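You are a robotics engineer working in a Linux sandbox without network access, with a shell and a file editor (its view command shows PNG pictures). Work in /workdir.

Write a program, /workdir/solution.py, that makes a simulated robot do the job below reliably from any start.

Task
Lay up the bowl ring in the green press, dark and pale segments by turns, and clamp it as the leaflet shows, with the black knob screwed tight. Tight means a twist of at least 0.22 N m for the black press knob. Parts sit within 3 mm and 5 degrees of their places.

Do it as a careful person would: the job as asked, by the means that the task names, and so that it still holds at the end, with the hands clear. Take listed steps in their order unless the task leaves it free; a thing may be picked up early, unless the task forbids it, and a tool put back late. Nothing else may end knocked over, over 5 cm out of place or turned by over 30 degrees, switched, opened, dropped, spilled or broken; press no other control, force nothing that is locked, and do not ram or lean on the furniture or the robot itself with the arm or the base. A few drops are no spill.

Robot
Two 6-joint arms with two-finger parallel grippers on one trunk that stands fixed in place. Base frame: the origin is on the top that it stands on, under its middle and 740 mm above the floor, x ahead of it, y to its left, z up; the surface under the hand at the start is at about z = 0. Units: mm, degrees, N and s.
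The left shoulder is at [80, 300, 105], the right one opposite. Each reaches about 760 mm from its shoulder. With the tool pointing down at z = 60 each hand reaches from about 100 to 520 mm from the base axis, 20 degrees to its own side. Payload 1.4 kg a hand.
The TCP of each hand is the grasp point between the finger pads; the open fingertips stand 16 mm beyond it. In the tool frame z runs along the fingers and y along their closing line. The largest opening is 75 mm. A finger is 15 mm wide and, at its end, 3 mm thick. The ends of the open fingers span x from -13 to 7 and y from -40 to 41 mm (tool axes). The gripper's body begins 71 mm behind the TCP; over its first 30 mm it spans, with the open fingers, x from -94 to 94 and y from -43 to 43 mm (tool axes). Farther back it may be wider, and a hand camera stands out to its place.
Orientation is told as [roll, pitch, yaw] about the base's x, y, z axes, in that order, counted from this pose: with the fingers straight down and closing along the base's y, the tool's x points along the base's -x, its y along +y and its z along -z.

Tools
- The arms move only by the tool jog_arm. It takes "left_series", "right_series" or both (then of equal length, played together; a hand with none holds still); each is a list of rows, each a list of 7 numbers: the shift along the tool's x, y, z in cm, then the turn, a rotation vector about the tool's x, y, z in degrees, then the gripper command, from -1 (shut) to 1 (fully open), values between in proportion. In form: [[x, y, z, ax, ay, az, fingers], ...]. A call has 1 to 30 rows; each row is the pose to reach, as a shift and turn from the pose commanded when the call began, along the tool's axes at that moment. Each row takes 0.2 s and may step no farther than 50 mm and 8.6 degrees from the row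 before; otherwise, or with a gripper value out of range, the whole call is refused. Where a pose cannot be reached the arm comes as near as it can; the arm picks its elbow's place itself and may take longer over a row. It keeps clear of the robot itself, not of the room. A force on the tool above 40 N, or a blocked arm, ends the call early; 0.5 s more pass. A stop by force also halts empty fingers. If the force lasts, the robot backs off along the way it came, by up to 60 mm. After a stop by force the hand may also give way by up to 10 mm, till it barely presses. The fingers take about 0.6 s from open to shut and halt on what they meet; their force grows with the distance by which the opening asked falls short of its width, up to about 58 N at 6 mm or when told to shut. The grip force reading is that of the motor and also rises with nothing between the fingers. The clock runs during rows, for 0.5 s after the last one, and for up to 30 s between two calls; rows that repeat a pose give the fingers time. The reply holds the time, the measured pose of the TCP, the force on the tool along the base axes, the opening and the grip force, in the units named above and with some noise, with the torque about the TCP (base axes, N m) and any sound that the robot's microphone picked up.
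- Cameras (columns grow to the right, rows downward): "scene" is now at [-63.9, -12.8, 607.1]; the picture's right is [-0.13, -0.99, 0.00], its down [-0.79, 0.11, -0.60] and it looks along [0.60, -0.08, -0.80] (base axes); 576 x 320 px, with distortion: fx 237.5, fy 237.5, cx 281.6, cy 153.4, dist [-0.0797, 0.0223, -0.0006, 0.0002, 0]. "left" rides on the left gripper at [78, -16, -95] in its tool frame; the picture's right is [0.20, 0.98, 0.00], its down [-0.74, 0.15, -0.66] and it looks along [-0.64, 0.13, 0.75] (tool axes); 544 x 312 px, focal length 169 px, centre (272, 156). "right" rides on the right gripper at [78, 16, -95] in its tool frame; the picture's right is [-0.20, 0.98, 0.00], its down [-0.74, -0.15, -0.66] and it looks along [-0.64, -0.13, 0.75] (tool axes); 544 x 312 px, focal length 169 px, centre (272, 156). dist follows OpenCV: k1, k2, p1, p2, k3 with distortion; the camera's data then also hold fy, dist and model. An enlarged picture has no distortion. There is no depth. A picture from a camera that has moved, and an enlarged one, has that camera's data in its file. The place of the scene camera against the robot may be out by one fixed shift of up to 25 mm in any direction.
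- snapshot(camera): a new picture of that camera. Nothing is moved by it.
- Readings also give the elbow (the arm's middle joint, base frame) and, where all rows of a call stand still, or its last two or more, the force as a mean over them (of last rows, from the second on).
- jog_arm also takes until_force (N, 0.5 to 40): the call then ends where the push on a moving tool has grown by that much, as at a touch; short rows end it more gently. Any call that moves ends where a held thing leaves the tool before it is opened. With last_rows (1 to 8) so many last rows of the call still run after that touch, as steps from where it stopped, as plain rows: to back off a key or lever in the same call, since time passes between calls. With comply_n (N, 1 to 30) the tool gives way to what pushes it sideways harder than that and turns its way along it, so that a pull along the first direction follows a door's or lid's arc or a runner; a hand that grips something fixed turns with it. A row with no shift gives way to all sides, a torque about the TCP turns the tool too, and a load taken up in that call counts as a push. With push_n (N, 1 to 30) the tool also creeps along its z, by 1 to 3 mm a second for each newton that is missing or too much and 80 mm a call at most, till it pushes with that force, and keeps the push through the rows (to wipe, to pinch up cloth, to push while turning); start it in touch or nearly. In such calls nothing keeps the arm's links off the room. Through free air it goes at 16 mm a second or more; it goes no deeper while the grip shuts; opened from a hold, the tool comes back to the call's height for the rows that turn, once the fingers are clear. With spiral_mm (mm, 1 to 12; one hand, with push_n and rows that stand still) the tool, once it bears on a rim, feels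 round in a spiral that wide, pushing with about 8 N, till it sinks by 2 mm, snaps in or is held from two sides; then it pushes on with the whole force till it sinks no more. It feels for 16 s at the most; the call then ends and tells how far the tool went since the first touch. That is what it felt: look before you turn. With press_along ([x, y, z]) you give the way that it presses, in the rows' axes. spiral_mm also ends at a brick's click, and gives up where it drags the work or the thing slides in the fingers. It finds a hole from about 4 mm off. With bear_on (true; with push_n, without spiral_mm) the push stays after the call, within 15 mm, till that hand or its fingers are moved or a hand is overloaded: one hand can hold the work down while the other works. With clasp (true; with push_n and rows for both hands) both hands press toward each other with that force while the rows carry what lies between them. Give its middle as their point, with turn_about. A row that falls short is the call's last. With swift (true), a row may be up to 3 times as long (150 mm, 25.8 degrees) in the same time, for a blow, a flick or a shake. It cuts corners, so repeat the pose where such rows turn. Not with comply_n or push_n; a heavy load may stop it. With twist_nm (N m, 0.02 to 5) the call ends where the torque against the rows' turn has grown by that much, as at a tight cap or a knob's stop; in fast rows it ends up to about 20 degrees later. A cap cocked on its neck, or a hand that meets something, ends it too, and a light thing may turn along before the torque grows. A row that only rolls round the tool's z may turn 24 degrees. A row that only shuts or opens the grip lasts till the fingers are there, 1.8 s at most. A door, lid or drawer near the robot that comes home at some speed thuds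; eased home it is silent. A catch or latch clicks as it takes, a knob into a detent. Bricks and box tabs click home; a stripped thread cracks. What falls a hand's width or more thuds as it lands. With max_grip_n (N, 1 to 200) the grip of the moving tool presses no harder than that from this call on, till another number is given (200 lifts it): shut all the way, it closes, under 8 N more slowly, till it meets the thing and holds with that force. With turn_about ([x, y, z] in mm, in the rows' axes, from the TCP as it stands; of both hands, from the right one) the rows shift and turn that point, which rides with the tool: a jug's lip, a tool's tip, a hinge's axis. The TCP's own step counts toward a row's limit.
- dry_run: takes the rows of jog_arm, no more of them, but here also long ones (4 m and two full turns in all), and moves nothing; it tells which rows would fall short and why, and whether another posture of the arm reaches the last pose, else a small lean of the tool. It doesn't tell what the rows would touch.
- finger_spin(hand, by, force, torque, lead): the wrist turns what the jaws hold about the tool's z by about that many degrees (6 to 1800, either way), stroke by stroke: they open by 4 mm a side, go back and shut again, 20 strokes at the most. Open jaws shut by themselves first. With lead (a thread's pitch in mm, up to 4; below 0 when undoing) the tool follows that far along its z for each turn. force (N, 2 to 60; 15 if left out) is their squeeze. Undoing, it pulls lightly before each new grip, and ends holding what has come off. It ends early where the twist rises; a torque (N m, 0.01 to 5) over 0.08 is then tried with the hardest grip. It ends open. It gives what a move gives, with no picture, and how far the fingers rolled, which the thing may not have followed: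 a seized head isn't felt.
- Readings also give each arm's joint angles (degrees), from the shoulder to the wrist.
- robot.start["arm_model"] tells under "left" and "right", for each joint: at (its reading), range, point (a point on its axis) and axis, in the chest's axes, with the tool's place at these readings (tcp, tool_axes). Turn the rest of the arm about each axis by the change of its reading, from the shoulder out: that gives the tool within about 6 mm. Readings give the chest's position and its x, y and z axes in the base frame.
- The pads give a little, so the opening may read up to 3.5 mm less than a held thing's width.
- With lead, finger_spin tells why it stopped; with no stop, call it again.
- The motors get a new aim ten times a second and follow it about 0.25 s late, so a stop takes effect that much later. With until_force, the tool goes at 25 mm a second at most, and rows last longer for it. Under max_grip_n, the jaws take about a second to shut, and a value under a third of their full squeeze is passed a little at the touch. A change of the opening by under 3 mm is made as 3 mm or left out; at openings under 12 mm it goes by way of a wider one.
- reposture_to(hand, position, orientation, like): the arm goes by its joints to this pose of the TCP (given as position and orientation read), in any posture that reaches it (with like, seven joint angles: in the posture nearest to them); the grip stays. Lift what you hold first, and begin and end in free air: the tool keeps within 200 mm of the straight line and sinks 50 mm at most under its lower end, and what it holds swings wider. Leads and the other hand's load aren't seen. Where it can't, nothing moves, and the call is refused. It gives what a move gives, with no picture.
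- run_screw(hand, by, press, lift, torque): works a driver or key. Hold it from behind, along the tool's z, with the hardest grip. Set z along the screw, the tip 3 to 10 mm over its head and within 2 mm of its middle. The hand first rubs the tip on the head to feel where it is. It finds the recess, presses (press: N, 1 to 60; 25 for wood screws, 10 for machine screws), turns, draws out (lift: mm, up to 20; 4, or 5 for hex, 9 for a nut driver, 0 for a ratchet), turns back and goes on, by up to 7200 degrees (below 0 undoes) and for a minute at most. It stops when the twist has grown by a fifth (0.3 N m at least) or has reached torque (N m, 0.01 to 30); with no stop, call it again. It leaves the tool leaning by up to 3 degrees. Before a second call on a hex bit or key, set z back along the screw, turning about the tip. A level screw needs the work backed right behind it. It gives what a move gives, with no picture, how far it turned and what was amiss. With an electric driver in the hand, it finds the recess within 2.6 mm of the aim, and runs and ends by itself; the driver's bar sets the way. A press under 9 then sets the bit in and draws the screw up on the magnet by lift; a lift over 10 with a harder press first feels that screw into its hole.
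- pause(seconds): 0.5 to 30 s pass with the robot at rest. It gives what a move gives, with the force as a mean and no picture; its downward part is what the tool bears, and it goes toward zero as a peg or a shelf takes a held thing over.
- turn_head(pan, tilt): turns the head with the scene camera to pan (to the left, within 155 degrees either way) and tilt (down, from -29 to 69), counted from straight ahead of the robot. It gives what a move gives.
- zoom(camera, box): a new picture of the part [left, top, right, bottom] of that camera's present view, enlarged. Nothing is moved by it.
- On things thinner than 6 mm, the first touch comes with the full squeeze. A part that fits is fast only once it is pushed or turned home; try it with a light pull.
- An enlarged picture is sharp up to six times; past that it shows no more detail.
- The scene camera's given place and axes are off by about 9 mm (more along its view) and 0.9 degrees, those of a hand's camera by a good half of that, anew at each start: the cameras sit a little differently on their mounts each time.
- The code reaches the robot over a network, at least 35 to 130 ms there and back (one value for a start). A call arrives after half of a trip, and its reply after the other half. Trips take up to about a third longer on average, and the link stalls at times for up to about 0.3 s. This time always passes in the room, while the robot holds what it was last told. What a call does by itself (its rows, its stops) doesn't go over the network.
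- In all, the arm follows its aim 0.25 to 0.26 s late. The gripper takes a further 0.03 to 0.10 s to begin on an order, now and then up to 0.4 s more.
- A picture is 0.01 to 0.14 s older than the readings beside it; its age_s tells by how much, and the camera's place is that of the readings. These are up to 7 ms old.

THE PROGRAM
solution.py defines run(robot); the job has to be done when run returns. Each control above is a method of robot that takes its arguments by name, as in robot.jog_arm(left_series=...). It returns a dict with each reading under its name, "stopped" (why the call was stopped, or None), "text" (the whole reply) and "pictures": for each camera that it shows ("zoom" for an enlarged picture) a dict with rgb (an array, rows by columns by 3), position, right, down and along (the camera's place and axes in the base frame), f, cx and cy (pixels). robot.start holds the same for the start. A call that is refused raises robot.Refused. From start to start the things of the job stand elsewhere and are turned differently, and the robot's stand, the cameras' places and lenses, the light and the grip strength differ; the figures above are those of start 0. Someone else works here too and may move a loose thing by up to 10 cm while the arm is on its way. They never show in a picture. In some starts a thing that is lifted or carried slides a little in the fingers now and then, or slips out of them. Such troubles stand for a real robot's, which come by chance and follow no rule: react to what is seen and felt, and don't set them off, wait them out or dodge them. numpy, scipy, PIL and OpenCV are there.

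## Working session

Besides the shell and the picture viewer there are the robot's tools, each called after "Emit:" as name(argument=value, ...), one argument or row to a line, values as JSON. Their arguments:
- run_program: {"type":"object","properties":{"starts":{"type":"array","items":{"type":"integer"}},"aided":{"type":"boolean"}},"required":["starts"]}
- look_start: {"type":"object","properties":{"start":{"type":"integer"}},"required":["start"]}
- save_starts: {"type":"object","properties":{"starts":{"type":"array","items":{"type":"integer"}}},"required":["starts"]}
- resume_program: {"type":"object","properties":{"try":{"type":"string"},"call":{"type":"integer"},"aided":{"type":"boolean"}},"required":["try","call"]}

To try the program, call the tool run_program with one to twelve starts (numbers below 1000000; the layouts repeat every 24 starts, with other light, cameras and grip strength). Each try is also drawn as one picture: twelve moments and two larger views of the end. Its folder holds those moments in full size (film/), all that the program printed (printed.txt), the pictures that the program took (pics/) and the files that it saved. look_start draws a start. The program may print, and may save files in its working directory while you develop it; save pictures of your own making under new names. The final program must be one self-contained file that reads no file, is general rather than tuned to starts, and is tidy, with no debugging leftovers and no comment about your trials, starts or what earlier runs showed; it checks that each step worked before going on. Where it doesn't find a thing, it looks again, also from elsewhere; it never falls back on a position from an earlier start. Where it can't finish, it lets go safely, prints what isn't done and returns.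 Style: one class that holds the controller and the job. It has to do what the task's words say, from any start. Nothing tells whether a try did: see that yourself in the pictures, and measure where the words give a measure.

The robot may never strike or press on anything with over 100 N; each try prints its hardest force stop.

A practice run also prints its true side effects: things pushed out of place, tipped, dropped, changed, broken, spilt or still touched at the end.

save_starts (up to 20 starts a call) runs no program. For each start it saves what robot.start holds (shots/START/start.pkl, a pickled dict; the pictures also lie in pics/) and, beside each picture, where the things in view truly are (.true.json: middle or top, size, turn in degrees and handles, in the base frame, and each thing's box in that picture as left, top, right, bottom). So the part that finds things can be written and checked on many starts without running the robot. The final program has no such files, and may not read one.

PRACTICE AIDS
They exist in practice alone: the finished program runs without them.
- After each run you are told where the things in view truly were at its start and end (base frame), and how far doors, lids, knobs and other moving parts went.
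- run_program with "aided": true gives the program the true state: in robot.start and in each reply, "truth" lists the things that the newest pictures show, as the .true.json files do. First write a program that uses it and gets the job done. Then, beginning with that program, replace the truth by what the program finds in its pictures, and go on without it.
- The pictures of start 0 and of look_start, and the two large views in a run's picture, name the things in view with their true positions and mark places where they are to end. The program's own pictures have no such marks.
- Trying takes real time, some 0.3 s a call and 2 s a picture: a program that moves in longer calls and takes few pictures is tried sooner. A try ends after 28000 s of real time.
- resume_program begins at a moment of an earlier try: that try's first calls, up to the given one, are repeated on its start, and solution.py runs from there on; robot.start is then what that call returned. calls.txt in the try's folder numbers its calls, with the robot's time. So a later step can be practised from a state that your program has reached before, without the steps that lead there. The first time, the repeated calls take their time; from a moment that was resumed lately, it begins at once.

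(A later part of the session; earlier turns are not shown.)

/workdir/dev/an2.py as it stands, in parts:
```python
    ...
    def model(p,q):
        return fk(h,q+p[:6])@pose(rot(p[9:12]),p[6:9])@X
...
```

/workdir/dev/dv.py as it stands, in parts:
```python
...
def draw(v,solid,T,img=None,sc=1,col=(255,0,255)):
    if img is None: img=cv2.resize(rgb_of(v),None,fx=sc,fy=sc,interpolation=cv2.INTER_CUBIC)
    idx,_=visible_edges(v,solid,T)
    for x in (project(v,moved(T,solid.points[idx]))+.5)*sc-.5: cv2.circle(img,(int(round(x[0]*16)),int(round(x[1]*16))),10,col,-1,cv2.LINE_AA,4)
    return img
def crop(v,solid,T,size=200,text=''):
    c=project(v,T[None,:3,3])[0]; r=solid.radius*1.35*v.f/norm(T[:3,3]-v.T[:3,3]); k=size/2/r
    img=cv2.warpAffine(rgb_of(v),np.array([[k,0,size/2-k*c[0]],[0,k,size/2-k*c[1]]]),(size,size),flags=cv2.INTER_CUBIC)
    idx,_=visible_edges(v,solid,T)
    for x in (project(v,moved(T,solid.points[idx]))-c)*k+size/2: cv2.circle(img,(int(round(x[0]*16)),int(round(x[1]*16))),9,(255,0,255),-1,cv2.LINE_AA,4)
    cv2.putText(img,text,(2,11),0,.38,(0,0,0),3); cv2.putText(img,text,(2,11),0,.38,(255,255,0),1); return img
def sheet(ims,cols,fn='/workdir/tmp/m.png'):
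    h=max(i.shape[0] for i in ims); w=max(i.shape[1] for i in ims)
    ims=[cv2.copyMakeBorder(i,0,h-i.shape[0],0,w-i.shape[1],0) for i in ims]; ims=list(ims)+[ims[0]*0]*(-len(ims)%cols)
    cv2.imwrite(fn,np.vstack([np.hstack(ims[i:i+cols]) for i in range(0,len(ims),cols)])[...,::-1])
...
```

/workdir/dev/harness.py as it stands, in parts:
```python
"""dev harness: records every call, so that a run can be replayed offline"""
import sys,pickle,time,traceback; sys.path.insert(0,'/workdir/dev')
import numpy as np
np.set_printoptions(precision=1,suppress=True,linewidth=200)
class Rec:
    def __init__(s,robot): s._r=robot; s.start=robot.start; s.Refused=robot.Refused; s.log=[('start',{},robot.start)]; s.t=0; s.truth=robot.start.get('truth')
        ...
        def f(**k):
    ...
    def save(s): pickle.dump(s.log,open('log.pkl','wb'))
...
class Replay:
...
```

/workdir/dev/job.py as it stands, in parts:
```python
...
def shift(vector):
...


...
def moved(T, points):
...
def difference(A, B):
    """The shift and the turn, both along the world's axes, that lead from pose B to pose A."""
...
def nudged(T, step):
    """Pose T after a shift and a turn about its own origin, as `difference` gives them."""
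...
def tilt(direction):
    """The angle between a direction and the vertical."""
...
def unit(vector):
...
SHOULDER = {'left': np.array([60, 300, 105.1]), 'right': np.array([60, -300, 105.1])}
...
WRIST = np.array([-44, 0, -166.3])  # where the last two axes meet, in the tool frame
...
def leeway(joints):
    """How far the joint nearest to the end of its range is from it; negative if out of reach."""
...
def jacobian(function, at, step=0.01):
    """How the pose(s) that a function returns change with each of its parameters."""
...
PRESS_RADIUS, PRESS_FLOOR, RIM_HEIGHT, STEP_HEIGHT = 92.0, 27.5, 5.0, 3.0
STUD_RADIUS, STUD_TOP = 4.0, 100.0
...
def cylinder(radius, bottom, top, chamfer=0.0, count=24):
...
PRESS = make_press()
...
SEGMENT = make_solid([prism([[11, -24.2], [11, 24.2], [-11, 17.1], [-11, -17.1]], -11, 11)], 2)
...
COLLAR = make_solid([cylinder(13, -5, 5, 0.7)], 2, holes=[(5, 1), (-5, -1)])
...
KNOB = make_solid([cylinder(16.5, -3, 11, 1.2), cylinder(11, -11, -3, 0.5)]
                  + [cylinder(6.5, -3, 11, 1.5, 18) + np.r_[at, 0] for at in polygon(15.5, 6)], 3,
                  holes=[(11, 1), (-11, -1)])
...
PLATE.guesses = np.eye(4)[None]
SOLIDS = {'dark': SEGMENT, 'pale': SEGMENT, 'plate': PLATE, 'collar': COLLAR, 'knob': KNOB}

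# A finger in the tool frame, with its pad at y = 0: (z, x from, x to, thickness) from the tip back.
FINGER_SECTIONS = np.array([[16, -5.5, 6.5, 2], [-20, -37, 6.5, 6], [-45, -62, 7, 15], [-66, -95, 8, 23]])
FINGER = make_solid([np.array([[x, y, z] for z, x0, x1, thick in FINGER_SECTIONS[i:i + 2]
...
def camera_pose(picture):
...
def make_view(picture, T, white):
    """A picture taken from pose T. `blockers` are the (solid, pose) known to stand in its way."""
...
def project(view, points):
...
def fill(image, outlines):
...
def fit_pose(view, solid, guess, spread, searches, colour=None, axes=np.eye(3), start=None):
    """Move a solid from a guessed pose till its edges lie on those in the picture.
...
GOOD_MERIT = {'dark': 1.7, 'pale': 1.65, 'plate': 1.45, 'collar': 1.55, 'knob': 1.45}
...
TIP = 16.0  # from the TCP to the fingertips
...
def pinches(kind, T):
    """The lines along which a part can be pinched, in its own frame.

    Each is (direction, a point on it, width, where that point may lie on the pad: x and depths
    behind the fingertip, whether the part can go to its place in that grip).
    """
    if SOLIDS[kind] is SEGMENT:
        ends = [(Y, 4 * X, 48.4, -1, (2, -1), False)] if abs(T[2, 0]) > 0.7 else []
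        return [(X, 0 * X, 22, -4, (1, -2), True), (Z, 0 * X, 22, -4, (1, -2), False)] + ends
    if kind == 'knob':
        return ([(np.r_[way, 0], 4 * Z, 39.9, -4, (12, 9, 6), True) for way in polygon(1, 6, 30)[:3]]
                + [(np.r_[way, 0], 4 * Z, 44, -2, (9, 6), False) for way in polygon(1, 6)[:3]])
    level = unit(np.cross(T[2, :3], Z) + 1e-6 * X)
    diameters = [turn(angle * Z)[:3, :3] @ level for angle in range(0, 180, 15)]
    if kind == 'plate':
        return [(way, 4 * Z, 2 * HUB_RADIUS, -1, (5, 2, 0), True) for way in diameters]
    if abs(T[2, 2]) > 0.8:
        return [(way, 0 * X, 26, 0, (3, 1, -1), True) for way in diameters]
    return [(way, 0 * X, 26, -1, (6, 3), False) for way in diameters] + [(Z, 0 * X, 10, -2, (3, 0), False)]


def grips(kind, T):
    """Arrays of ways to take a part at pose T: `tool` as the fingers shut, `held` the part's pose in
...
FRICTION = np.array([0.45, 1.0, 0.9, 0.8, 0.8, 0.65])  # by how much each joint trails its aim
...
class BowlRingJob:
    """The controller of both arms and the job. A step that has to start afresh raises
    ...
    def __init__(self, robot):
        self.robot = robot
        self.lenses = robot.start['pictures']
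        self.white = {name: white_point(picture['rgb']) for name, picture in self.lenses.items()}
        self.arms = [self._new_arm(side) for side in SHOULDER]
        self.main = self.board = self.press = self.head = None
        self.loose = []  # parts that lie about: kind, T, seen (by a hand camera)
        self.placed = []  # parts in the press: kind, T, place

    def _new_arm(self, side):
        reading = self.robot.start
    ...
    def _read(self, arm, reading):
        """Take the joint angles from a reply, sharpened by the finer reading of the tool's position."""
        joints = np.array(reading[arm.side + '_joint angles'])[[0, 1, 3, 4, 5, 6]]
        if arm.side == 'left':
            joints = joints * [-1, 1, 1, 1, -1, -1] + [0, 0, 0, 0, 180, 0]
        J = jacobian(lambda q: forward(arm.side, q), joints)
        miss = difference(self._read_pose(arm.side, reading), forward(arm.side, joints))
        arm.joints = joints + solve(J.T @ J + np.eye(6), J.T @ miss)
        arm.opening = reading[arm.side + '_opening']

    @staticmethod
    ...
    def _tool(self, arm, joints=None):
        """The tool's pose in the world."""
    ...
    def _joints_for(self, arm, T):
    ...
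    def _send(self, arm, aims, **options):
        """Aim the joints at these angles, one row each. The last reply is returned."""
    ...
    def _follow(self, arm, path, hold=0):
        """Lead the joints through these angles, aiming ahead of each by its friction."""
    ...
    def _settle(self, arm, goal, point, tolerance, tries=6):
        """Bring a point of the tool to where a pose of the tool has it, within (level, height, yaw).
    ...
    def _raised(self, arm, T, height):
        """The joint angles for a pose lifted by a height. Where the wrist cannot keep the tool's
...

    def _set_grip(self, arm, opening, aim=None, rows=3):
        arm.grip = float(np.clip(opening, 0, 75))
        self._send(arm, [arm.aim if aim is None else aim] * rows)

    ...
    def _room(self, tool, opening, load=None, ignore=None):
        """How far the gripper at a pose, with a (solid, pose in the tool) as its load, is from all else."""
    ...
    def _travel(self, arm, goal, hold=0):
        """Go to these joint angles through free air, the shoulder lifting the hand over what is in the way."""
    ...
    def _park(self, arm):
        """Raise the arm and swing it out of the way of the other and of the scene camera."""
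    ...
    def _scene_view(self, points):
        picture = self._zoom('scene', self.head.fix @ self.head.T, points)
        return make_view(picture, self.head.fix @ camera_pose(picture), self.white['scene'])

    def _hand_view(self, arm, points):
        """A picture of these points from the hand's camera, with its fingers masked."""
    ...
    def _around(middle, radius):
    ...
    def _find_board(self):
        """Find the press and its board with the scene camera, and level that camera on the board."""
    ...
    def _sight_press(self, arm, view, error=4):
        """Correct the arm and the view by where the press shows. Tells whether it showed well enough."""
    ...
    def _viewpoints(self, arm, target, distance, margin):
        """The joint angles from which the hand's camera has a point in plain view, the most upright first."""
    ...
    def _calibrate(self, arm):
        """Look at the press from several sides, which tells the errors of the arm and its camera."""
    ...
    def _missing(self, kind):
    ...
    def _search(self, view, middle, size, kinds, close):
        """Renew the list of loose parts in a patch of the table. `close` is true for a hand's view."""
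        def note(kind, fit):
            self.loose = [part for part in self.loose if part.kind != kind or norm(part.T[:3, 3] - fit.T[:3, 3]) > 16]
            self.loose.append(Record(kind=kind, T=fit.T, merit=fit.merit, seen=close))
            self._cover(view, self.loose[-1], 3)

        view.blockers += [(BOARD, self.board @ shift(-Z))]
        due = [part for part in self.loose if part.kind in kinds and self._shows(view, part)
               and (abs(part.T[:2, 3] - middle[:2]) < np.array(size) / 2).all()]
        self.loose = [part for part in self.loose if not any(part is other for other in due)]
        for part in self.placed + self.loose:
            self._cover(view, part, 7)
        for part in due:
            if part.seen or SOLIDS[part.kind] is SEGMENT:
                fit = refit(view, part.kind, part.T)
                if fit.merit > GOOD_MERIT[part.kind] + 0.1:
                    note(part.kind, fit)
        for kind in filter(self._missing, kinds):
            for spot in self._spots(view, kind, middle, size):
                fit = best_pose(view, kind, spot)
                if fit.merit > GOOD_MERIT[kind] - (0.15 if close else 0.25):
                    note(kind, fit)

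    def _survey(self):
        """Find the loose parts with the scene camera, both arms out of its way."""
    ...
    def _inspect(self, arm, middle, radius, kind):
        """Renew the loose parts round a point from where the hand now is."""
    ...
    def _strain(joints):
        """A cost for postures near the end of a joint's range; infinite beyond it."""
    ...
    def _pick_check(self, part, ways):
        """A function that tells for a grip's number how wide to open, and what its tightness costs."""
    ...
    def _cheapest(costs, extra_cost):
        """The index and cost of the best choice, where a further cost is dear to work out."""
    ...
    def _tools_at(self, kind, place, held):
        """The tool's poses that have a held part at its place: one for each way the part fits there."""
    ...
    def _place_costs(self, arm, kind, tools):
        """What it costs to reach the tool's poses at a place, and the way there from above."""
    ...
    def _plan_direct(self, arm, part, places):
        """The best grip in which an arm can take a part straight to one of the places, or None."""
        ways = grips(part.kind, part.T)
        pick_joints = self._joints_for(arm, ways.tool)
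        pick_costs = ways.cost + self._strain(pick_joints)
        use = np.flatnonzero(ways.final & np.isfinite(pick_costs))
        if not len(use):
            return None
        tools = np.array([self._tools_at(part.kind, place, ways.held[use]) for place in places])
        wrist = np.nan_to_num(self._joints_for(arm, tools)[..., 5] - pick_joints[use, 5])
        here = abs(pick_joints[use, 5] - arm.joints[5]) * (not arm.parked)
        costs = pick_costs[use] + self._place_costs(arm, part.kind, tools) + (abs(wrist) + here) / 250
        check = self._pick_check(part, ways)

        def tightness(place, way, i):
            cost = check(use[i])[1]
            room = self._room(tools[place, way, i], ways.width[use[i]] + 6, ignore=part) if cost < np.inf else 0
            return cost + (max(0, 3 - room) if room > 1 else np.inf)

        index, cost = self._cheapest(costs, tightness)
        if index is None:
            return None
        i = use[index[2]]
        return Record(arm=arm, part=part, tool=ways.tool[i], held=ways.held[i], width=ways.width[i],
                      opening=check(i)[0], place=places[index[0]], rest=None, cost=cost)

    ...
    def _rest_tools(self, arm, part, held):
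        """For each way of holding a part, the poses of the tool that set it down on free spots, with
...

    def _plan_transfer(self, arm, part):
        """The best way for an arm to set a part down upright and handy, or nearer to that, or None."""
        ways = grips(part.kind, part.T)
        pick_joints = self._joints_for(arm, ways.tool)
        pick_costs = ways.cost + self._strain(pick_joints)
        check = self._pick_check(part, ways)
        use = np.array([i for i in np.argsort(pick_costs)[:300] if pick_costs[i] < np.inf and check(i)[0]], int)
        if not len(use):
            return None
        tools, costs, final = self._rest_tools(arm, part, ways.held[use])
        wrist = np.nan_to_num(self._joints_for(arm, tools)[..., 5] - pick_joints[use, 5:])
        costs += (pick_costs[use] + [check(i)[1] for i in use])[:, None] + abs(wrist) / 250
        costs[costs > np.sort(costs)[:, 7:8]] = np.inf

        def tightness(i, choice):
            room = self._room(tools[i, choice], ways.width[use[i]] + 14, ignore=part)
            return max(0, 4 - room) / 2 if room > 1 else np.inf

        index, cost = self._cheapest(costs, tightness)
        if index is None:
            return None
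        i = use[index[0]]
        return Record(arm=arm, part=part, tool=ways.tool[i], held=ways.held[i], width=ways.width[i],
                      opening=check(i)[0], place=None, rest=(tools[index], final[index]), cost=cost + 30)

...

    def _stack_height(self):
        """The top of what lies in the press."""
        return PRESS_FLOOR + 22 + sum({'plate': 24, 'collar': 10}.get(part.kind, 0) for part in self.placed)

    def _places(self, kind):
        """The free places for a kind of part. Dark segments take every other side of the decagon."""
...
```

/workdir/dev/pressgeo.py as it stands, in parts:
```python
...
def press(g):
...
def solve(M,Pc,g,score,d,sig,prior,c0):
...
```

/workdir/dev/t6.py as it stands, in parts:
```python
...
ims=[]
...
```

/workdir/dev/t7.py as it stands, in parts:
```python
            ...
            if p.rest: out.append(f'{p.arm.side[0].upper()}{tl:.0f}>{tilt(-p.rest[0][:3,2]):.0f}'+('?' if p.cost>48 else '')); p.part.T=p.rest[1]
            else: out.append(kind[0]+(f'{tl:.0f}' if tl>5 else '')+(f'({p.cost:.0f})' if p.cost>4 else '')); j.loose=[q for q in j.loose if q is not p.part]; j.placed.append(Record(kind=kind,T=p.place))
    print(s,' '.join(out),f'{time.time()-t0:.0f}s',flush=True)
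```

```bash
cd /workdir && cat dev/t6.py; cat > dev/t9.py <<'E'
from dv import *
from harness import *
R=Replay(sys.argv[1]); j=J.BowlRingJob(R); ims=[]; ims2=[]
ob=J.best_pose
def bp(view,kind,near):
    f=ob(view,kind,near); ims2.append(crop(view,SOLIDS[kind],f.T,140,f'{kind} {f.merit:.2f} {f.overlap:.2f}')); print(kind,f.T[:3,3].round(),round(f.merit,2)); return f
J.best_pose=bp
osp=j._sight_press
def sp(arm,view,error=4):
    T0=view.T.copy(); ok=osp(arm,view,error); print(arm.side,ok,arm.joints.round(),difference(view.T,T0),'resid',difference(arm.fix@view.T,view.T)); ims.append(draw(view,PRESS,j.press)); return ok
j._sight_press=sp
for a in j.arms: j._park(a)
j._find_board(); j.main=min(j.arms,key=lambda a:norm(SHOULDER[a.side][:2]-j.press[:2,3])); j._survey()
for a in j.arms: j._calibrate(a)
sheet([cv2.resize(i,None,fx=.6,fy=.6) for i in ims],4); sheet(ims2,8,'/workdir/tmp/m2.png')
E
cd dev && OMP_NUM_THREADS=1 python t9.py 010_start0
```

```text
from dv import *; from harness import *
ims=[]
for run in sys.argv[1:]:
    R=Replay(run); j=J.BowlRingJob(R); log=[]; bp=J.best_pose
    def spy(v,k,n):
        f=bp(v,k,n); log.append((k,f,v)); return f
    J.best_pose=spy; t0=time.time()
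    for a in j.arms: j._park(a)
    j._find_board(); j._survey(); J.best_pose=bp
    print(run,round(time.time()-t0,1),len(log),' '.join(f'{k[:2]}{f.merit:.2f}' for k,f,v in log))
    log.sort(key=lambda e:e[1].merit)
    ims+=[crop(v,SOLIDS[k],f.T,130,f'{k[:2]} {f.overlap:.2f} {f.support:.2f} {tilt(f.T[:3,2]):.0f}') for k,f,v in log[:12]]
sheet(ims,12)
dark [ 242. -427.   23.] 1.89
pale [ 274. -361.   25.] 1.88
plate [ 224. -564.   58.] 0.93
knob [ 297. -671.    8.] 1.25
knob [ 126. -595.   10.] 1.0
knob [ 258. -513.   30.] 1.24
knob [ 140. -677.    3.] 1.21
knob [ 333. -575.    3.] 1.23
knob [ 222. -539.    6.] 0.78
knob [ 163. -578.    9.] 0.79
knob [ 202. -557.    9.] 0.85
dark [258. -56.  24.] 1.92
dark [282.  91.  24.] 1.9
dark [372.  36.  27.] 1.83
pale [348. 134.  25.] 1.92
pale [344. -61.  28.] 1.83
pale [280.  15.  26.] 1.9
plate [ 459. -411.   33.] 1.82
collar [ 616. -684.   11.] 1.29
collar [ 620. -549.    4.] 1.27
collar [ 620. -529.    6.] 1.27
collar [ 607. -590.    6.] 1.38
collar [ 618. -643.    5.] 1.21
collar [ 613. -670.   14.] 1.24
collar [ 615. -622.   11.] 1.26
knob [ 392. -648.   15.] 1.1
knob [ 411. -673.   13.] 1.12
knob [ 420. -684.    4.] 1.11
knob [ 408. -567.   13.] 1.61
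knob [ 383. -637.   24.] 1.11
knob [ 408. -669.   17.] 1.06
dark [523.  97.  25.] 1.88
dark [578. 218.  19.] 1.17
collar [ 517. -102.   18.] 1.85
left True [-66.  24.  75.  53.  80.  -4.] [-7.5  4.8 -6.  -1.7  0.1  1.2] resid [-0.  -0.1 -0.1 -0.  -0.   0. ]
left True [-50.  42.  47.  68. 108.   7.] [ 0.3 -1.1  1.3  0.3 -0.2  0.3] resid [ 0.1  0.1  0.3  0.  -0.1  0.1]
left True [-46.  27.  85.  35. 120. -24.] [-0.9  0.5  0.2  0.2 -0.  -0.6] resid [ 0.   0.3  0.1  0.1 -0.1 -0.2]
left True [-51.  51.  29.  77. 108. -83.] [-0.6  5.2 -2.2 -0.2 -0.1  0.6] resid [ 0.5  0.6  0.4 -0.1 -0.1  0.2]
right True [ -4. -29. 122.  66.  68.  -1.] [-0.8  7.6 -5.6 -2.2 -0.1 -0.8] resid [-0.   0.2 -0.1 -0.  -0.  -0. ]
right True [ 20.  -3. 111.  59.  93. -10.] [2.1 1.5 2.  0.  0.  0.1] resid [ 0.3  0.2  0.3  0.  -0.   0. ]
right True [  3.  11.  95.  74.  73. -26.] [ 0.7  2.2  0.6 -0.5  0.1  0.3] resid [ 0.4  0.6  0.3 -0.1 -0.1  0.2]
right True [-18.  22.  96.  78.  46. -24.] [-0.3  0.9 -1.5 -0.  -0.6  0.3] resid [ 0.5  0.3 -0.6 -0.1 -0.4  0.3]
right True [ 27.  19.  87.  82. 101. -62.] [ 0.1 -1.5 -0.3 -0.1  0.4 -0.7] resid [-0.1 -0.2 -0.3 -0.   0.  -0.3]
right True [ 50.   5. 122.  60. 132. -97.] [ 0.7 -1.   0.6 -0.5  0.4 -0.1] resid [ 0.5 -0.6 -0.1 -0.2  0.2 -0.2]
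```

View /workdir/tmp/m.png

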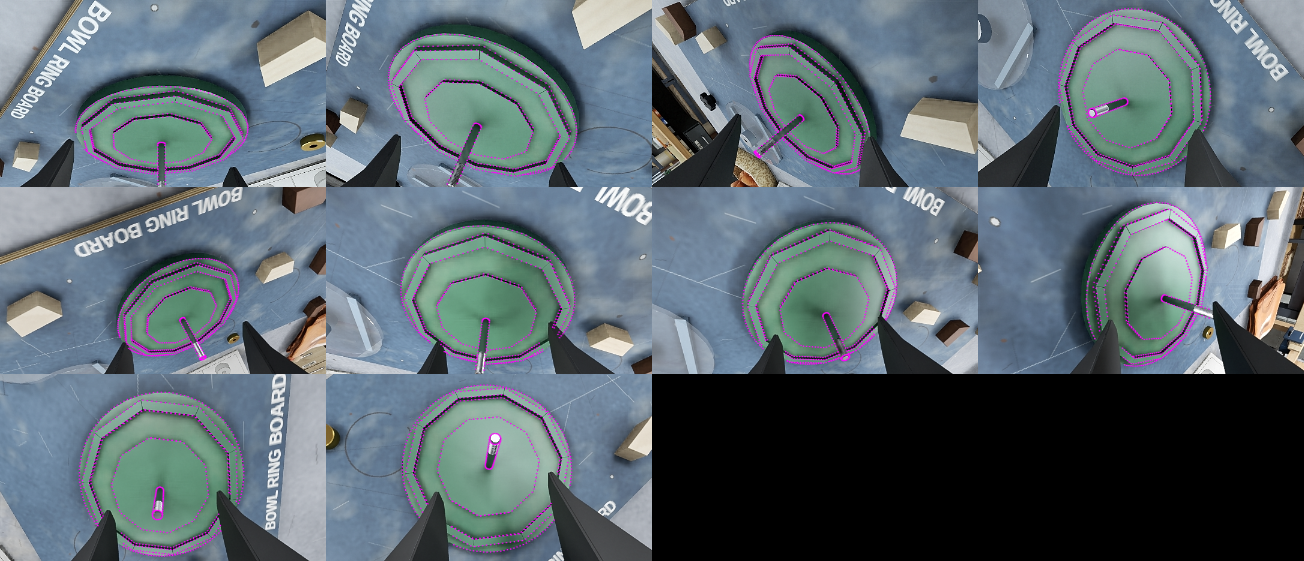

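View /workdir/tmp/m2.png

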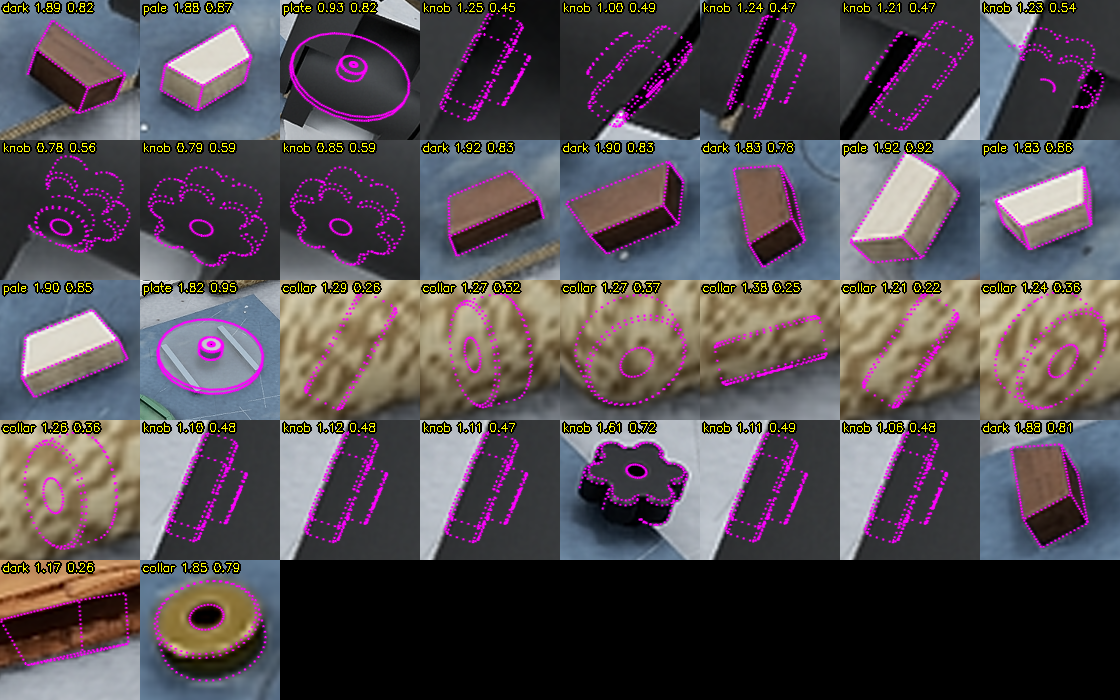

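```bash
cd /workdir && python - <<'E'
import re
p='src/40_grips.py'; s=open(p).read()
s=s.replace("[(way, 0 * X, 26, -1, (6, 3), False) for way in diameters] + [(Z, 0 * X, 10, -2, (3, 0), False)]",
            "[(way, 0 * X, 26, -1, (6, 3, 0), False) for way in diameters] + [(Z, 0 * X, 10, -2, (3, 0, -4), False)]")
open(p,'w').write(s)

p='src/50_class.py'; s=open(p).read()
s=s.replace("""        arm.opening = reading[arm.side + '_opening']
""","""        arm.opening, arm.elbow = reading[arm.side + '_opening'], np.array(reading[arm.side + '_elbow'])
""")
s=s.replace("""        return make_view(picture, self.head.fix @ camera_pose(picture), self.white['scene'])
""","""        view = make_view(picture, self.head.fix @ camera_pose(picture), self.white['scene'])
        for arm in self.arms:
            chain = np.array([SHOULDER[arm.side] * [1, 1, 0], SHOULDER[arm.side], arm.elbow,
                              *moved(self._tool(arm), np.array([WRIST, -30 * Z]))])
            links = [(ends[:, None] + cylinder(40, -40, 40, 15, 8)).reshape(-1, 3) for ends in np.stack([chain[:-1], chain[1:]], 1)]
            view.free &= 1 - fill(np.zeros_like(view.free), [project(view, link) for link in links])
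        return view
""")
s=s.replace("""                if fit.merit > GOOD_MERIT[kind] - (0.15 if close else 0.25):
""","""                if fit.merit > GOOD_MERIT[kind] - 0.15 and fit.overlap > 0.4:
""")
s=s.replace("""    def _set_grip(self""","""    def _glide(self, arm, goal, hold=0):
        \"\"\"Move the tool in a straight line.\"\"\"
        here = self._tool(arm)
        step = difference(goal, here)
        count = int(max(norm(step[:3]) / 10, norm(step[3:]) / 6)) + 1
        ends = arm.joints, self._raised(arm, shift(-20 * Z) @ goal, 20)
        share = np.arange(1, count + 1)[:, None] / count
        path = self._joints_for(arm, nudged(here, share * step))
        self._follow(arm, np.where(leeway(path)[:, None] > -0.5, path, ends[0] + share * (ends[1] - ends[0])), hold)

    def _set_grip(self""")
open(p,'w').write(s)

p='src/60_plan.py'; s=open(p).read()
a=s.index("    def _plan_transfer"); b=s.index("    def _stack_height")
s=s[:a]+'''    def _plan_rest(self, arm, part, held, widths, costs, wrists):
        """Among several grips, each with its cost so far and its wrist angle, the best to set a part down
        from: its number, the tool's pose there, the pose in which the part comes to rest, and the cost."""
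        tools, rest_costs, final = self._rest_tools(arm, part, held)
        costs = costs[:, None] + rest_costs + abs(np.nan_to_num(self._joints_for(arm, tools)[..., 5] - wrists[:, None])) / 250
        if len(held) > 1:
            costs[costs > np.sort(costs)[:, 7:8]] = np.inf

        def tightness(i, choice):
            room = self._room(tools[i, choice], widths[i] + 14, ignore=part)
            return max(0, 4 - room) / 2 if room > 1 else np.inf

        index, cost = self._cheapest(costs, tightness)
        return index and (index[0], tools[index], final[index], cost)

    def _plan_transfer(self, arm, part):
        """The best way for an arm to set a part down upright and handy, or nearer to that, or None."""
        ways = grips(part.kind, part.T)
        pick_joints = self._joints_for(arm, ways.tool)
        pick_costs = ways.cost + self._strain(pick_joints) + abs(pick_joints - arm.joints).max(1) / 100 * (not arm.parked)
        check = self._pick_check(part, ways)
        use = np.array([i for i in np.argsort(pick_costs)[:300] if pick_costs[i] < np.inf and check(i)[0]], int)
        rest = len(use) and self._plan_rest(arm, part, ways.held[use], ways.width[use],
                                            pick_costs[use] + [check(i)[1] for i in use], pick_joints[use, 5])
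        if not rest:
            return None
        i = use[rest[0]]
        return Record(arm=arm, part=part, tool=ways.tool[i], held=ways.held[i], width=ways.width[i],
                      opening=check(i)[0], place=None, cost=rest[3] + 6 + 2 * self.transfers)

    def _plan(self, parts, places):
        """What to do next: take one of the parts to a place or, if none can go there yet, rearrange one."""
        plans = [plan for part in parts if (plan := self._plan_direct(self.main, part, places))]
        if not plans or min(plan.cost for plan in plans) > 7 + 2 * self.transfers:
            for part in parts:
                for arm in self.arms:
                    if plan := self._plan_transfer(arm, part):
                        plan.cost += 1.5 * (arm is not self.main) + 0.5 * arm.parked
                        plans.append(plan)
        return min(plans, key=lambda plan: plan.cost, default=None)

'''+s[b:]
s=s.replace("place=places[index[0]], rest=None, cost=cost)","place=places[index[0]], cost=cost)")
s=s.replace("""        here = abs(pick_joints[use, 5] - arm.joints[5]) * (not arm.parked)
""","""        here = abs(pick_joints[use] - arm.joints).max(1) * (not arm.parked)
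""")
open(p,'w').write(s)
p='src/50_class.py'; s=open(p).read()
s=s.replace("""        self.placed = []  # parts in the press: kind, T, place
""","""        self.placed = []  # parts in the press: kind, T
        self.transfers = 0  # how often a part was rearranged since the last one was placed
""")
open(p,'w').write(s)
E
cat > src/70_job.py <<'E'
    # --------------------------------------------------------------------------------- handling

    def _candidates(self, kind):
        """The likeliest loose parts of a kind, no more than are still wanted."""
        return sorted((part for part in self.loose if part.kind == kind), key=lambda part: -part.merit)[:self._missing(kind)]

    def _look_at(self, arm, point, radius, kind):
        """Renew the loose parts round a point with a hand's camera, if the arm can get a view of it."""
        for distance in (230, 300, 380):
            choices = np.array(self._viewpoints(arm, point, distance, 30))
            if len(choices):
                slant = tilt(unit((self._tool(arm, choices) @ arm.mount)[:, :3, 3] - point))
                arm.grip = 75.0
                self._travel(arm, choices[np.argmin(slant + 0.3 * abs(choices - arm.joints).max(1))], hold=4)
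                self._inspect(arm, point, radius, kind)
                return

    def _find(self, kind):
        """Loose parts of a kind. If none is known, look with the scene camera and then with the hands."""
        if not self._candidates(kind):
            self._survey()
        patches = [self.board[:3, 3] + [x, y, 20] for x in (-140, 90) for y in (-340, 340, -110, 110)]
        for patch in patches:
            if not self._candidates(kind):
                arm = min(self.arms, key=lambda arm: norm(SHOULDER[arm.side] - patch))
                self._calibrate(arm)
                self._look_at(arm, patch, 130, kind)
        if not self._candidates(kind):
            raise RuntimeError(f'no {NAMES[kind]} was found')
        return self._candidates(kind)

    def _approach(self, kind):
        """Choose a part and a grip and bring the hand over it. The plan rests on a look from there."""
        parts, watcher = self._find(kind), None
        for looks in range(5):
            plan = self._plan(parts, self._places(kind))
            if plan is None:
                self.loose = [part for part in self.loose if not any(part is other for other in parts)]
                raise InterruptedError(f'no way to take the {NAMES[kind]} as it was seen')
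            arm, spot = plan.arm, plan.part.T[:3, 3]
            self._calibrate(arm)
            hover = self._raised(arm, plan.tool @ shift(-25 * Z), 30)
            if arm is watcher and abs(hover - arm.joints).max() < 12 * looks ** 2:
                return plan
            arm.grip = 75.0
            self._travel(arm, hover, hold=3)
            arm.fix = np.eye(4)
            self._inspect(arm, spot, SOLIDS[kind].radius + 30, kind)
            parts = [part for part in self.loose if part.kind == kind and part.seen and norm(part.T[:3, 3] - spot) < 35]
            if not parts:
                self.loose = [part for part in self.loose if part is not plan.part]
                self._look_at(arm, spot, 130, kind)
                raise InterruptedError(f'the {NAMES[kind]} is not where it was')
            watcher = arm
        raise InterruptedError(f'no steady view of the {NAMES[kind]}')

    def _take(self, plan):
        """Pinch a part as planned and lift it."""
        arm, tip = plan.arm, shift(TIP * Z)
        before = plan.tool @ shift(-20 * Z)
        arm.grip = min(75.0, plan.opening)
        self._travel(arm, self._raised(arm, before, 6))
        self._settle(arm, self._tool(arm, self._raised(arm, before, 6)), tip, (2.5, 4, 3), tries=2)
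        self._glide(arm, plan.tool, hold=1)
        self._settle(arm, plan.tool, tip, (1.3, 1.5, 2), tries=4)
        miss = difference(plan.tool @ tip, self._tool(arm) @ tip)
        print('  take', plan.part.kind, plan.width, miss)
        self.loose = [part for part in self.loose if part is not plan.part]
        if norm(miss[:3]) < 5:
            self._set_grip(arm, 0, arm.joints, rows=4)
        if abs(arm.opening - plan.width + 1.5) > 4.5 or arm.grip:
            print('  opening', arm.opening)
            self._let_go(arm, plan.opening)
            self._look_at(arm, plan.part.T[:3, 3], 130, plan.part.kind)
            raise InterruptedError(f'the fingers missed the {NAMES[plan.part.kind]}')
        arm.load = Record(kind=plan.part.kind, T=plan.part.T, width=arm.opening,
                          held=inv(self._tool(arm)) @ plan.tool @ plan.held)
        self._glide(arm, shift(30 * Z) @ self._tool(arm))
        self._check_load(arm)

    @staticmethod
    def _check_load(arm):
        if arm.opening < arm.load.width - 6:
            raise InterruptedError(f'the {NAMES[arm.load.kind]} slipped out of the fingers')

    def _let_go(self, arm, opening):
        """Take the strain off, open the fingers and draw them away."""
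        self._send(arm, [arm.joints])
        self._set_grip(arm, opening, arm.joints)
        arm.load = None
        self._glide(arm, shift(22 * Z) @ self._tool(arm) @ shift(-8 * Z))

    def _sight_load(self, arm):
        """Measure how the part sits in the fingers. Returns its pose as the camera has it."""
        self._check_load(arm)
        load, tool = arm.load, self._tool(arm)
        solid, guess = SOLIDS[load.kind], tool @ load.held
        view = self._hand_view(arm, np.vstack([self._around(guess[:3, 3] + up * Z, solid.radius + 6) for up in (-12, 12)]))
        tool = self._tool(arm)
        guess, mm = tool @ load.held, view.f / norm(guess[:3, 3] - view.T[:3, 3])
        fits = []
        for x, z, pitch in [(0, 0, 0), (4, 0, 0), (-4, 0, 0), (0, 4, 0), (0, 0, 12), (0, 0, -12)]:
            start = nudged(guess, np.r_[tool[:3, :3] @ [x, 0, z], pitch * tool[:3, 1]])
            fits.append(fit_pose(view, solid, guess, [5, 3, 5, 2, 12, 3], [4 * mm, 2 * mm, max(2.5, 0.8 * mm), 2.5],
                                 axes=tool[:3, :3], start=start))
            if fits[-1].support > 0.85:
                break
        fit = max(fits, key=lambda result: result.support)
        print('  load', load.kind, round(fit.support, 2), fit.count, len(fits), difference(inv(tool) @ fit.T, load.held))
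        if fit.support < 0.5:
            raise InterruptedError(f'the {NAMES[load.kind]} does not sit in the fingers as it should')
        load.held = inv(tool) @ fit.T
        return inv(view.T) @ fit.T

    def _sight_both(self, arm):
        """Measure the load and the press from one stand of the hand, so that its own errors cancel."""
        in_camera = self._sight_load(arm)
        centre = self.press[:3, 3]
        view = self._hand_view(arm, np.vstack([self._around(centre + PRESS_FLOOR * Z, PRESS_RADIUS), centre + (STUD_TOP + 8) * Z]))
        if arm.load.kind != 'plate':
            view.blockers.append((SOLIDS[arm.load.kind], view.T @ in_camera))
        before = view.T
        seen = self._sight_press(arm, view)
        print('  press', seen, difference(view.T, before))
        arm.load.held = nudged(arm.mount, arm.model[6:12]) @ in_camera

    def _set_down(self, arm):
        """Put the load on a free spot of the board."""
        load = arm.load
        rest = self._plan_rest(arm, load, load.held[None], [load.width], np.zeros(1), arm.joints[5:])
        if not rest:
            raise RuntimeError(f'there is no room to set the {NAMES[load.kind]} down')
        _, tool, final, _ = rest
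        self._travel(arm, self._raised(arm, tool, 15), hold=1)
        self._check_load(arm)
        self._glide(arm, shift(2 * Z) @ tool)
        self._lean(arm, -5 * Z)
        print('  down', difference(tool, self._tool(arm)))
        self._let_go(arm, load.width + 16)
        self.loose.append(Record(kind=load.kind, T=final, merit=GOOD_MERIT[load.kind], seen=False))
        self.transfers += 1

    def _lean(self, arm, step, hold=1):
        """Aim the load a short way off, by the shoulder and the wrist alone. What it meets holds it back softly."""
        J = jacobian(lambda q: self._tool(arm, q) @ arm.load.held, arm.joints)
        weight = np.array([1, 1, 1, 0.1, 0.1, 4])
        change = solve(J.T * weight @ J + np.diag([1e4, 0.1, 1e4, 0.1, 0.1, 0.1]), J.T * weight @ np.r_[step, 0, 0, 0])
        return self._send(arm, [arm.joints + change + FRICTION * np.clip(change / 0.2, -1, 1)] * (1 + hold))

    def _goal(self, arm, place):
        """The tool's pose that has the load at a place, as it now sits in the fingers."""
        kind, held = arm.load.kind, arm.load.held
        tools = self._tools_at(kind, place, held)
        joints = np.nan_to_num(self._joints_for(arm, tools))
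        costs = self._place_costs(arm, kind, tools) + abs(joints[:, 5] - arm.joints[5]) / 100
        index, _ = self._cheapest(costs, lambda i: 0 if self._room(tools[i], arm.load.width + 6) > 0 else np.inf)
        if index is None:
            raise InterruptedError(f'the {NAMES[kind]} cannot go to its place in this grip')
        return tools[index]

    def _seat(self, arm, place):
        """Seat the segment in the hand in the press's trough.

        It comes down just inside its place, on the low inner step, and slides outward till it drops
        in against the higher rim. Between neighbours it first comes in from outside, like a wedge.
        """
        outward, load = place[:3, 0], arm.load
        between = any(norm(part.T[:3, 3] - place[:3, 3]) < 50 for part in self.placed)
        entry = shift((12 if between else -1) * outward + 8 * Z)
        self._travel(arm, self._raised(arm, entry @ self._goal(arm, place), 24), hold=4)
        self._sight_both(arm)
        goal = self._goal(arm, place)

        def miss(label):
            error = difference(self._tool(arm) @ load.held, goal @ load.held)
            error = np.r_[error[:3] @ place[:3, :3], error[3:] @ place[:3, :3]]
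            print('   ', label, error)
            return error

        self._glide(arm, entry @ goal, hold=1)
        miss('glide')
        self._settle(arm, entry @ goal, load.held, (1.2 if between else 0.7, 1.5, 1))
        miss('entry')
        if between:
            inside = shift(-1 * outward + 8 * Z) @ goal
            self._glide(arm, inside, hold=1)
            miss('in')
            self._settle(arm, inside, load.held, (0.9, 1.5, 1.2), tries=3)
            miss('inside')
        for push in (-1, 3, 3, -3, 3):
            error = miss('before')
            self._lean(arm, (push - error[0]) * outward - error[1] * place[:3, 1] - (error[2] + 3) * Z)
            if miss('after')[2] < 1.2 and push > 0:
                break
        self._check_load(arm)
        self._let_go(arm, 32)
        self._confirm(arm, load.kind, place)

    def _confirm(self, arm, kind, place):
        """Look whether a part that was let go at its place sits there; else it is loose again."""
        arm.grip = 75.0
        self._follow(arm, [self._raised(arm, self._tool(arm), 30)], hold=4)
        centre = self.press[:3, 3]
        view = self._hand_view(arm, np.vstack([self._around(centre + PRESS_FLOOR * Z, PRESS_RADIUS), centre + (STUD_TOP + 8) * Z]))
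        part = Record(kind=kind, T=place)
        self.placed.append(part)
        seen = self._sight_press(arm, view)
        view.blockers += [(SOLIDS[other.kind], other.T) for other in self.placed[:-1]] + [(PRESS, self.press)]
        mm = view.f / norm(place[:3, 3] - view.T[:3, 3])
        fit = fit_pose(view, SOLIDS[kind], place, [3, 3, 3, 6, 6, 5], [4 * mm, 2 * mm, 2.5])
        error = difference(fit.T, place)
        print('  confirm', seen, round(fit.support, 2), fit.count, error[:3] @ place[:3, :3], error[3:] @ place[:3, :3])
        self.transfers = 0

    def _thread(self, arm, place):
        raise RuntimeError('not yet')

    def _recover(self):
        for arm in self.arms:
            if arm.load and arm.opening > arm.load.width - 6:
                self._glide(arm, shift(30 * Z) @ self._tool(arm))
                self._set_down(arm)
            elif arm.load:
                arm.load = None
                self._let_go(arm, 40)
                self._survey()

    def _lay(self, kind):
        """Bring all parts of a kind to their places."""
        for _ in range(8 + 5 * self._missing(kind)):
            if not self._missing(kind):
                return
            try:
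                self._recover()
                plan = self._approach(kind)
                print(kind, plan.arm.side, plan.part.T[:3, 3].round(), 'direct' if plan.place is not None else 'transfer', round(plan.cost, 1), round(tilt(-plan.tool[:3, 2])), getattr(self.robot, 't', 0))
                self._take(plan)
                if plan.place is None:
                    self._send(plan.arm, [plan.arm.aim] * 2)
                    self._sight_load(plan.arm)
                    self._set_down(plan.arm)
                elif SOLIDS[kind] is SEGMENT:
                    self._seat(plan.arm, plan.place)
                else:
                    self._thread(plan.arm, plan.place)
            except InterruptedError as trouble:
                print(f'Starting this step afresh: {trouble}.')
        raise RuntimeError(f'the {NAMES[kind]} could not be brought to its place')

    def do(self):
        for arm in self.arms:
            self._park(arm)
        self._find_board()
        self.main = min(self.arms, key=lambda arm: norm(SHOULDER[arm.side][:2] - self.press[:2, 3]))
        self._survey()
        self._calibrate(self.main)
        for kind in SOLIDS:
            self._lay(kind)


def run(robot):
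    BowlRingJob(robot).do()
E
python - <<'E'
p='/workdir/src/20_solids.py'; s=open(p).read()
s=s.replace("""'collar': COLLAR, 'knob': KNOB}
""","""'collar': COLLAR, 'knob': KNOB}
NAMES = {'dark': 'dark segment', 'pale': 'pale segment', 'plate': 'clear plate', 'collar': 'brass collar',
         'knob': 'black knob'}
""")
open(p,'w').write(s)
E
./mk.sh
cat > solution.py <<'E'
import sys; sys.path.insert(0,'/workdir/dev')
from harness import *
import job
def run(robot):
    R=Rec(robot)
    try:
        j=job.BowlRingJob(R)
        try: j.do()
        except RuntimeError as e: print('END',e)
        for a in j.arms: j._park(a)
        R.snapshot(camera='scene')
    finally: R.save()
E
cd dev; sed -i 's/if p.rest: out.append.*/if p.place is None: r=j._plan_rest(p.arm,p.part,p.held[None],[p.width],np.zeros(1),j._joints_for(p.arm,p.tool)[5:]); out.append(f"{p.arm.side[0].upper()}{tl:.0f}>{tilt(-r[1][:3,2]):.0f}"+("?" if p.cost>24 else "")); p.part.T=r[2]; j.transfers+=1/; s/else: out.append(kind\[0\]/else: j.transfers=0; out.append(kind[0]/' t7.py; OMP_NUM_THREADS=1 python t7.py 0 0 2 10
```

```text
0 d d d d30(7) p p p p p10 p c k 1s
2 d d d11 d10 L39>29 d11(4) p p21 p26 p18 p37 p28 !collar[[633.0, 55.0, 13.0]] R0>0 k 4s
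10 d d d7 d L21>39 d p p p p p25 p28 !collar[[627.0, 123.0, 13.0]] R39>29 k 3s
```

Emit:
run_program(
  starts=[0],
  aided=true,
)

```text
start 0: the program ran to its end; ended at 565 s after 427 calls; force stops 0; side effects: ring plate is still touched; picture: runs/011_start0/film.png
truly, at the start (base frame, mm): walnut segment middle [280.0, 80.0, 25.0], turned -90.0 degrees; maple segment middle [280.0, 5.0, 25.0], turned 90.0 degrees; walnut segment middle [257.0, -66.0, 25.0], turned 91.0 degrees; maple segment middle [346.0, 123.0, 25.0], turned -38.0 degrees; walnut segment middle [372.0, 26.0, 25.0], turned -4.0 degrees; maple segment middle [346.0, -70.0, 25.0], turned -90.0 degrees; walnut segment middle [520.0, 87.0, 25.0], turned -1.0 degrees; maple segment middle [275.0, -370.0, 25.0], turned -82.0 degrees; maple segment middle [247.0, -512.0, 25.0], turned -140.0 degrees; clear press plate middle [460.0, -420.0, 33.0], turned -90.0 degrees; brass collar middle [515.0, -111.0, 19.0], turned 126.0 degrees; black press knob middle [400.0, -565.0, 25.0], turned -176.0 degrees; ring press middle [370.0, -220.0, 57.0], turned -90.0 degrees; bowl ring board middle [400.0, -220.0, 11.0], turned -90.0 degrees; truck chassis middle [410.0, 550.0, 149.0], turned 92.0 degrees; truck chassis middle [410.0, 550.0, 167.0], turned 91.0 degrees
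truly, at the end (base frame, mm): walnut segment middle [390.0, -281.0, 39.0], turned -162.0 degrees; maple segment middle [306.0, -221.0, 39.0], turned 91.0 degrees; walnut segment middle [318.0, -184.0, 39.0], turned 54.0 degrees; maple segment middle [350.0, -281.0, 39.0], turned 162.0 degrees; walnut segment middle [388.0, -159.0, 39.0], turned -17.0 degrees; maple segment middle [421.0, -258.0, 39.0], turned -126.0 degrees; walnut segment middle [319.0, -258.0, 39.0], turned 126.0 degrees; maple segment middle [422.0, -183.0, 39.0], turned -54.0 degrees; walnut segment middle [434.0, -220.0, 39.0], turned -90.0 degrees; maple segment middle [344.0, -154.0, 53.0], turned 14.0 degrees; clear press plate middle [199.0, -546.0, 240.0], turned -161.0 degrees; brass collar middle [515.0, -111.0, 19.0], turned 126.0 degrees; black press knob middle [400.0, -565.0, 25.0], turned -176.0 degrees; truck chassis middle [410.0, 550.0, 185.0], turned 92.0 degrees; truck chassis middle [410.0, 550.0, 167.0], turned 91.0 degrees; truck chassis middle [410.0, 550.0, 149.0], turned 92.0 degrees
ht [280.  17.  26.] direct 0.2 0 397.9
  take pale 22 [ 1.1  0.  -1.3  0.2  0.4 -0.5]
  load pale 0.92 72 1 [-1.8  1.2 -0.5  0.3 -0.7 -0.1]
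  press True [-0.2  0.5  0.5 -0.1  0.4  0.1]
    glide [11.7 -0.6  6.7  0.  -0.6  0.1]
    entry [11.7 -0.6  6.7  0.  -0.6  0.1]
    in [ 0.5  0.4  7.   0.  -0.7 -0.3]
    inside [-0.8 -0.5  7.4 -0.1 -0.5  0.1]
    before [-0.8 -0.5  7.4 -0.1 -0.5  0.1]
    after [-0.2 -0.5 -0.2  0.7 -1.8  0.2]
    before [-0.2 -0.5 -0.2  0.7 -1.8  0.2]
    after [ 1.4 -0.8  0.   0.7 -2.5  0.2]
  confirm True 0.98 77 [-0.4  1.6  1.4] [-0.4  0.9 -0.3]
Starting this step afresh: the pale segment is not where it was.
pale right [345. 136.  26.] direct 2.1 11 430.6
  take pale 22 [ 1.1  0.5  0.5  0.2 -0.1 -0. ]
  load pale 0.88 67 1 [ 1.   2.4 -4.6  0.9 -0.9  0.9]
  press True [-0.8  1.3  0.9 -0.1  0.2 -0.1]
Starting this step afresh: the pale segment cannot go to its place in this grip.
  down [ 3.2  0.9 -1.8  0.2 -0.3 -0.2]
pale right [268.  50.  27.] direct 0.3 0 456.7
  take pale 22 [-0.2  0.6 -2.2 -0.2 -0.   0.1]
  load pale 0.89 65 1 [-2.  -0.7  0.6  0.9 -0.4  1.1]
  press True [ 0.   1.4  0.9 -0.1  0.3 -0.1]
    glide [12.2 -2.4  8.5 -0.5 -0.2  0.2]
    entry [12.  -0.8  8.3 -0.2 -0.4  0.1]
    in [ 0.9 -2.9  6.6 -0.4 -0.2  0.3]
    inside [-0.5 -0.4  6.9  0.1  0.3 -0.1]
    before [-0.5 -0.4  6.9  0.1  0.3 -0.1]
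    after [-1.2 -0.   0.1 -0.8  0.2 -0. ]
    before [-1.2 -0.   0.1 -0.8  0.2 -0. ]
    after [ 0.4 -0.6  0.1 -0.9 -0.2 -0.1]
  confirm True 0.95 77 [ 0.1 -0.6  0.9] [-0.8 -0.3  0.2]
pale right [ 244. -505.   26.] direct 0.4 0 513.2
  take pale 22 [ 1.2 -0.4 -1.2 -0.3 -0.   0. ]
  load pale 0.87 76 1 [-0.3 -1.  -0.3 -0.  -0.3  0.6]
  press True [ 1.3 -1.   0.4  0.1  0.3 -0.3]
    glide [10.4  5.2 20.   0.4 -0.  -0.6]
    entry [ 9.9  5.4 20.3  0.5 -0.  -0.4]
    in [ 6.8  5.1 20.3  0.7 -1.4 -0.7]
    inside [ 5.   5.  20.3  0.7 -1.3 -0.3]
    before [ 5.   5.  20.3  0.7 -1.3 -0.3]
    after [ 5.6  5.1 19.4  2.  -1.1 -0.3]
    before [ 5.6  5.1 19.4  2.  -1.1 -0.3]
    after [ 5.9  5.2 19.   3.1 -0.9 -0.2]
    before [ 5.9  5.2 19.   3.1 -0.9 -0.2]
    after [ 5.4  5.3 18.4  4.1 -0.7 -0.2]
    before [ 5.4  5.3 18.4  4.1 -0.7 -0.2]
    after [ 4.7  5.1 18.2  4.8 -0.1 -0.9]
    before [ 4.7  5.1 18.2  4.8 -0.1 -0.9]
    after [ 5.1  5.2 17.9  5.8  0.  -1. ]
  confirm True 0.62 87 [3.1 1.  5.6] [-12.6   1.9   7. ]
plate right [ 459. -411.   32.] direct 0.3 4 551.1
  take plate 34.0 [ 1.9  0.9  0.5 -0.2 -0.2  0.2]
END not yet
```

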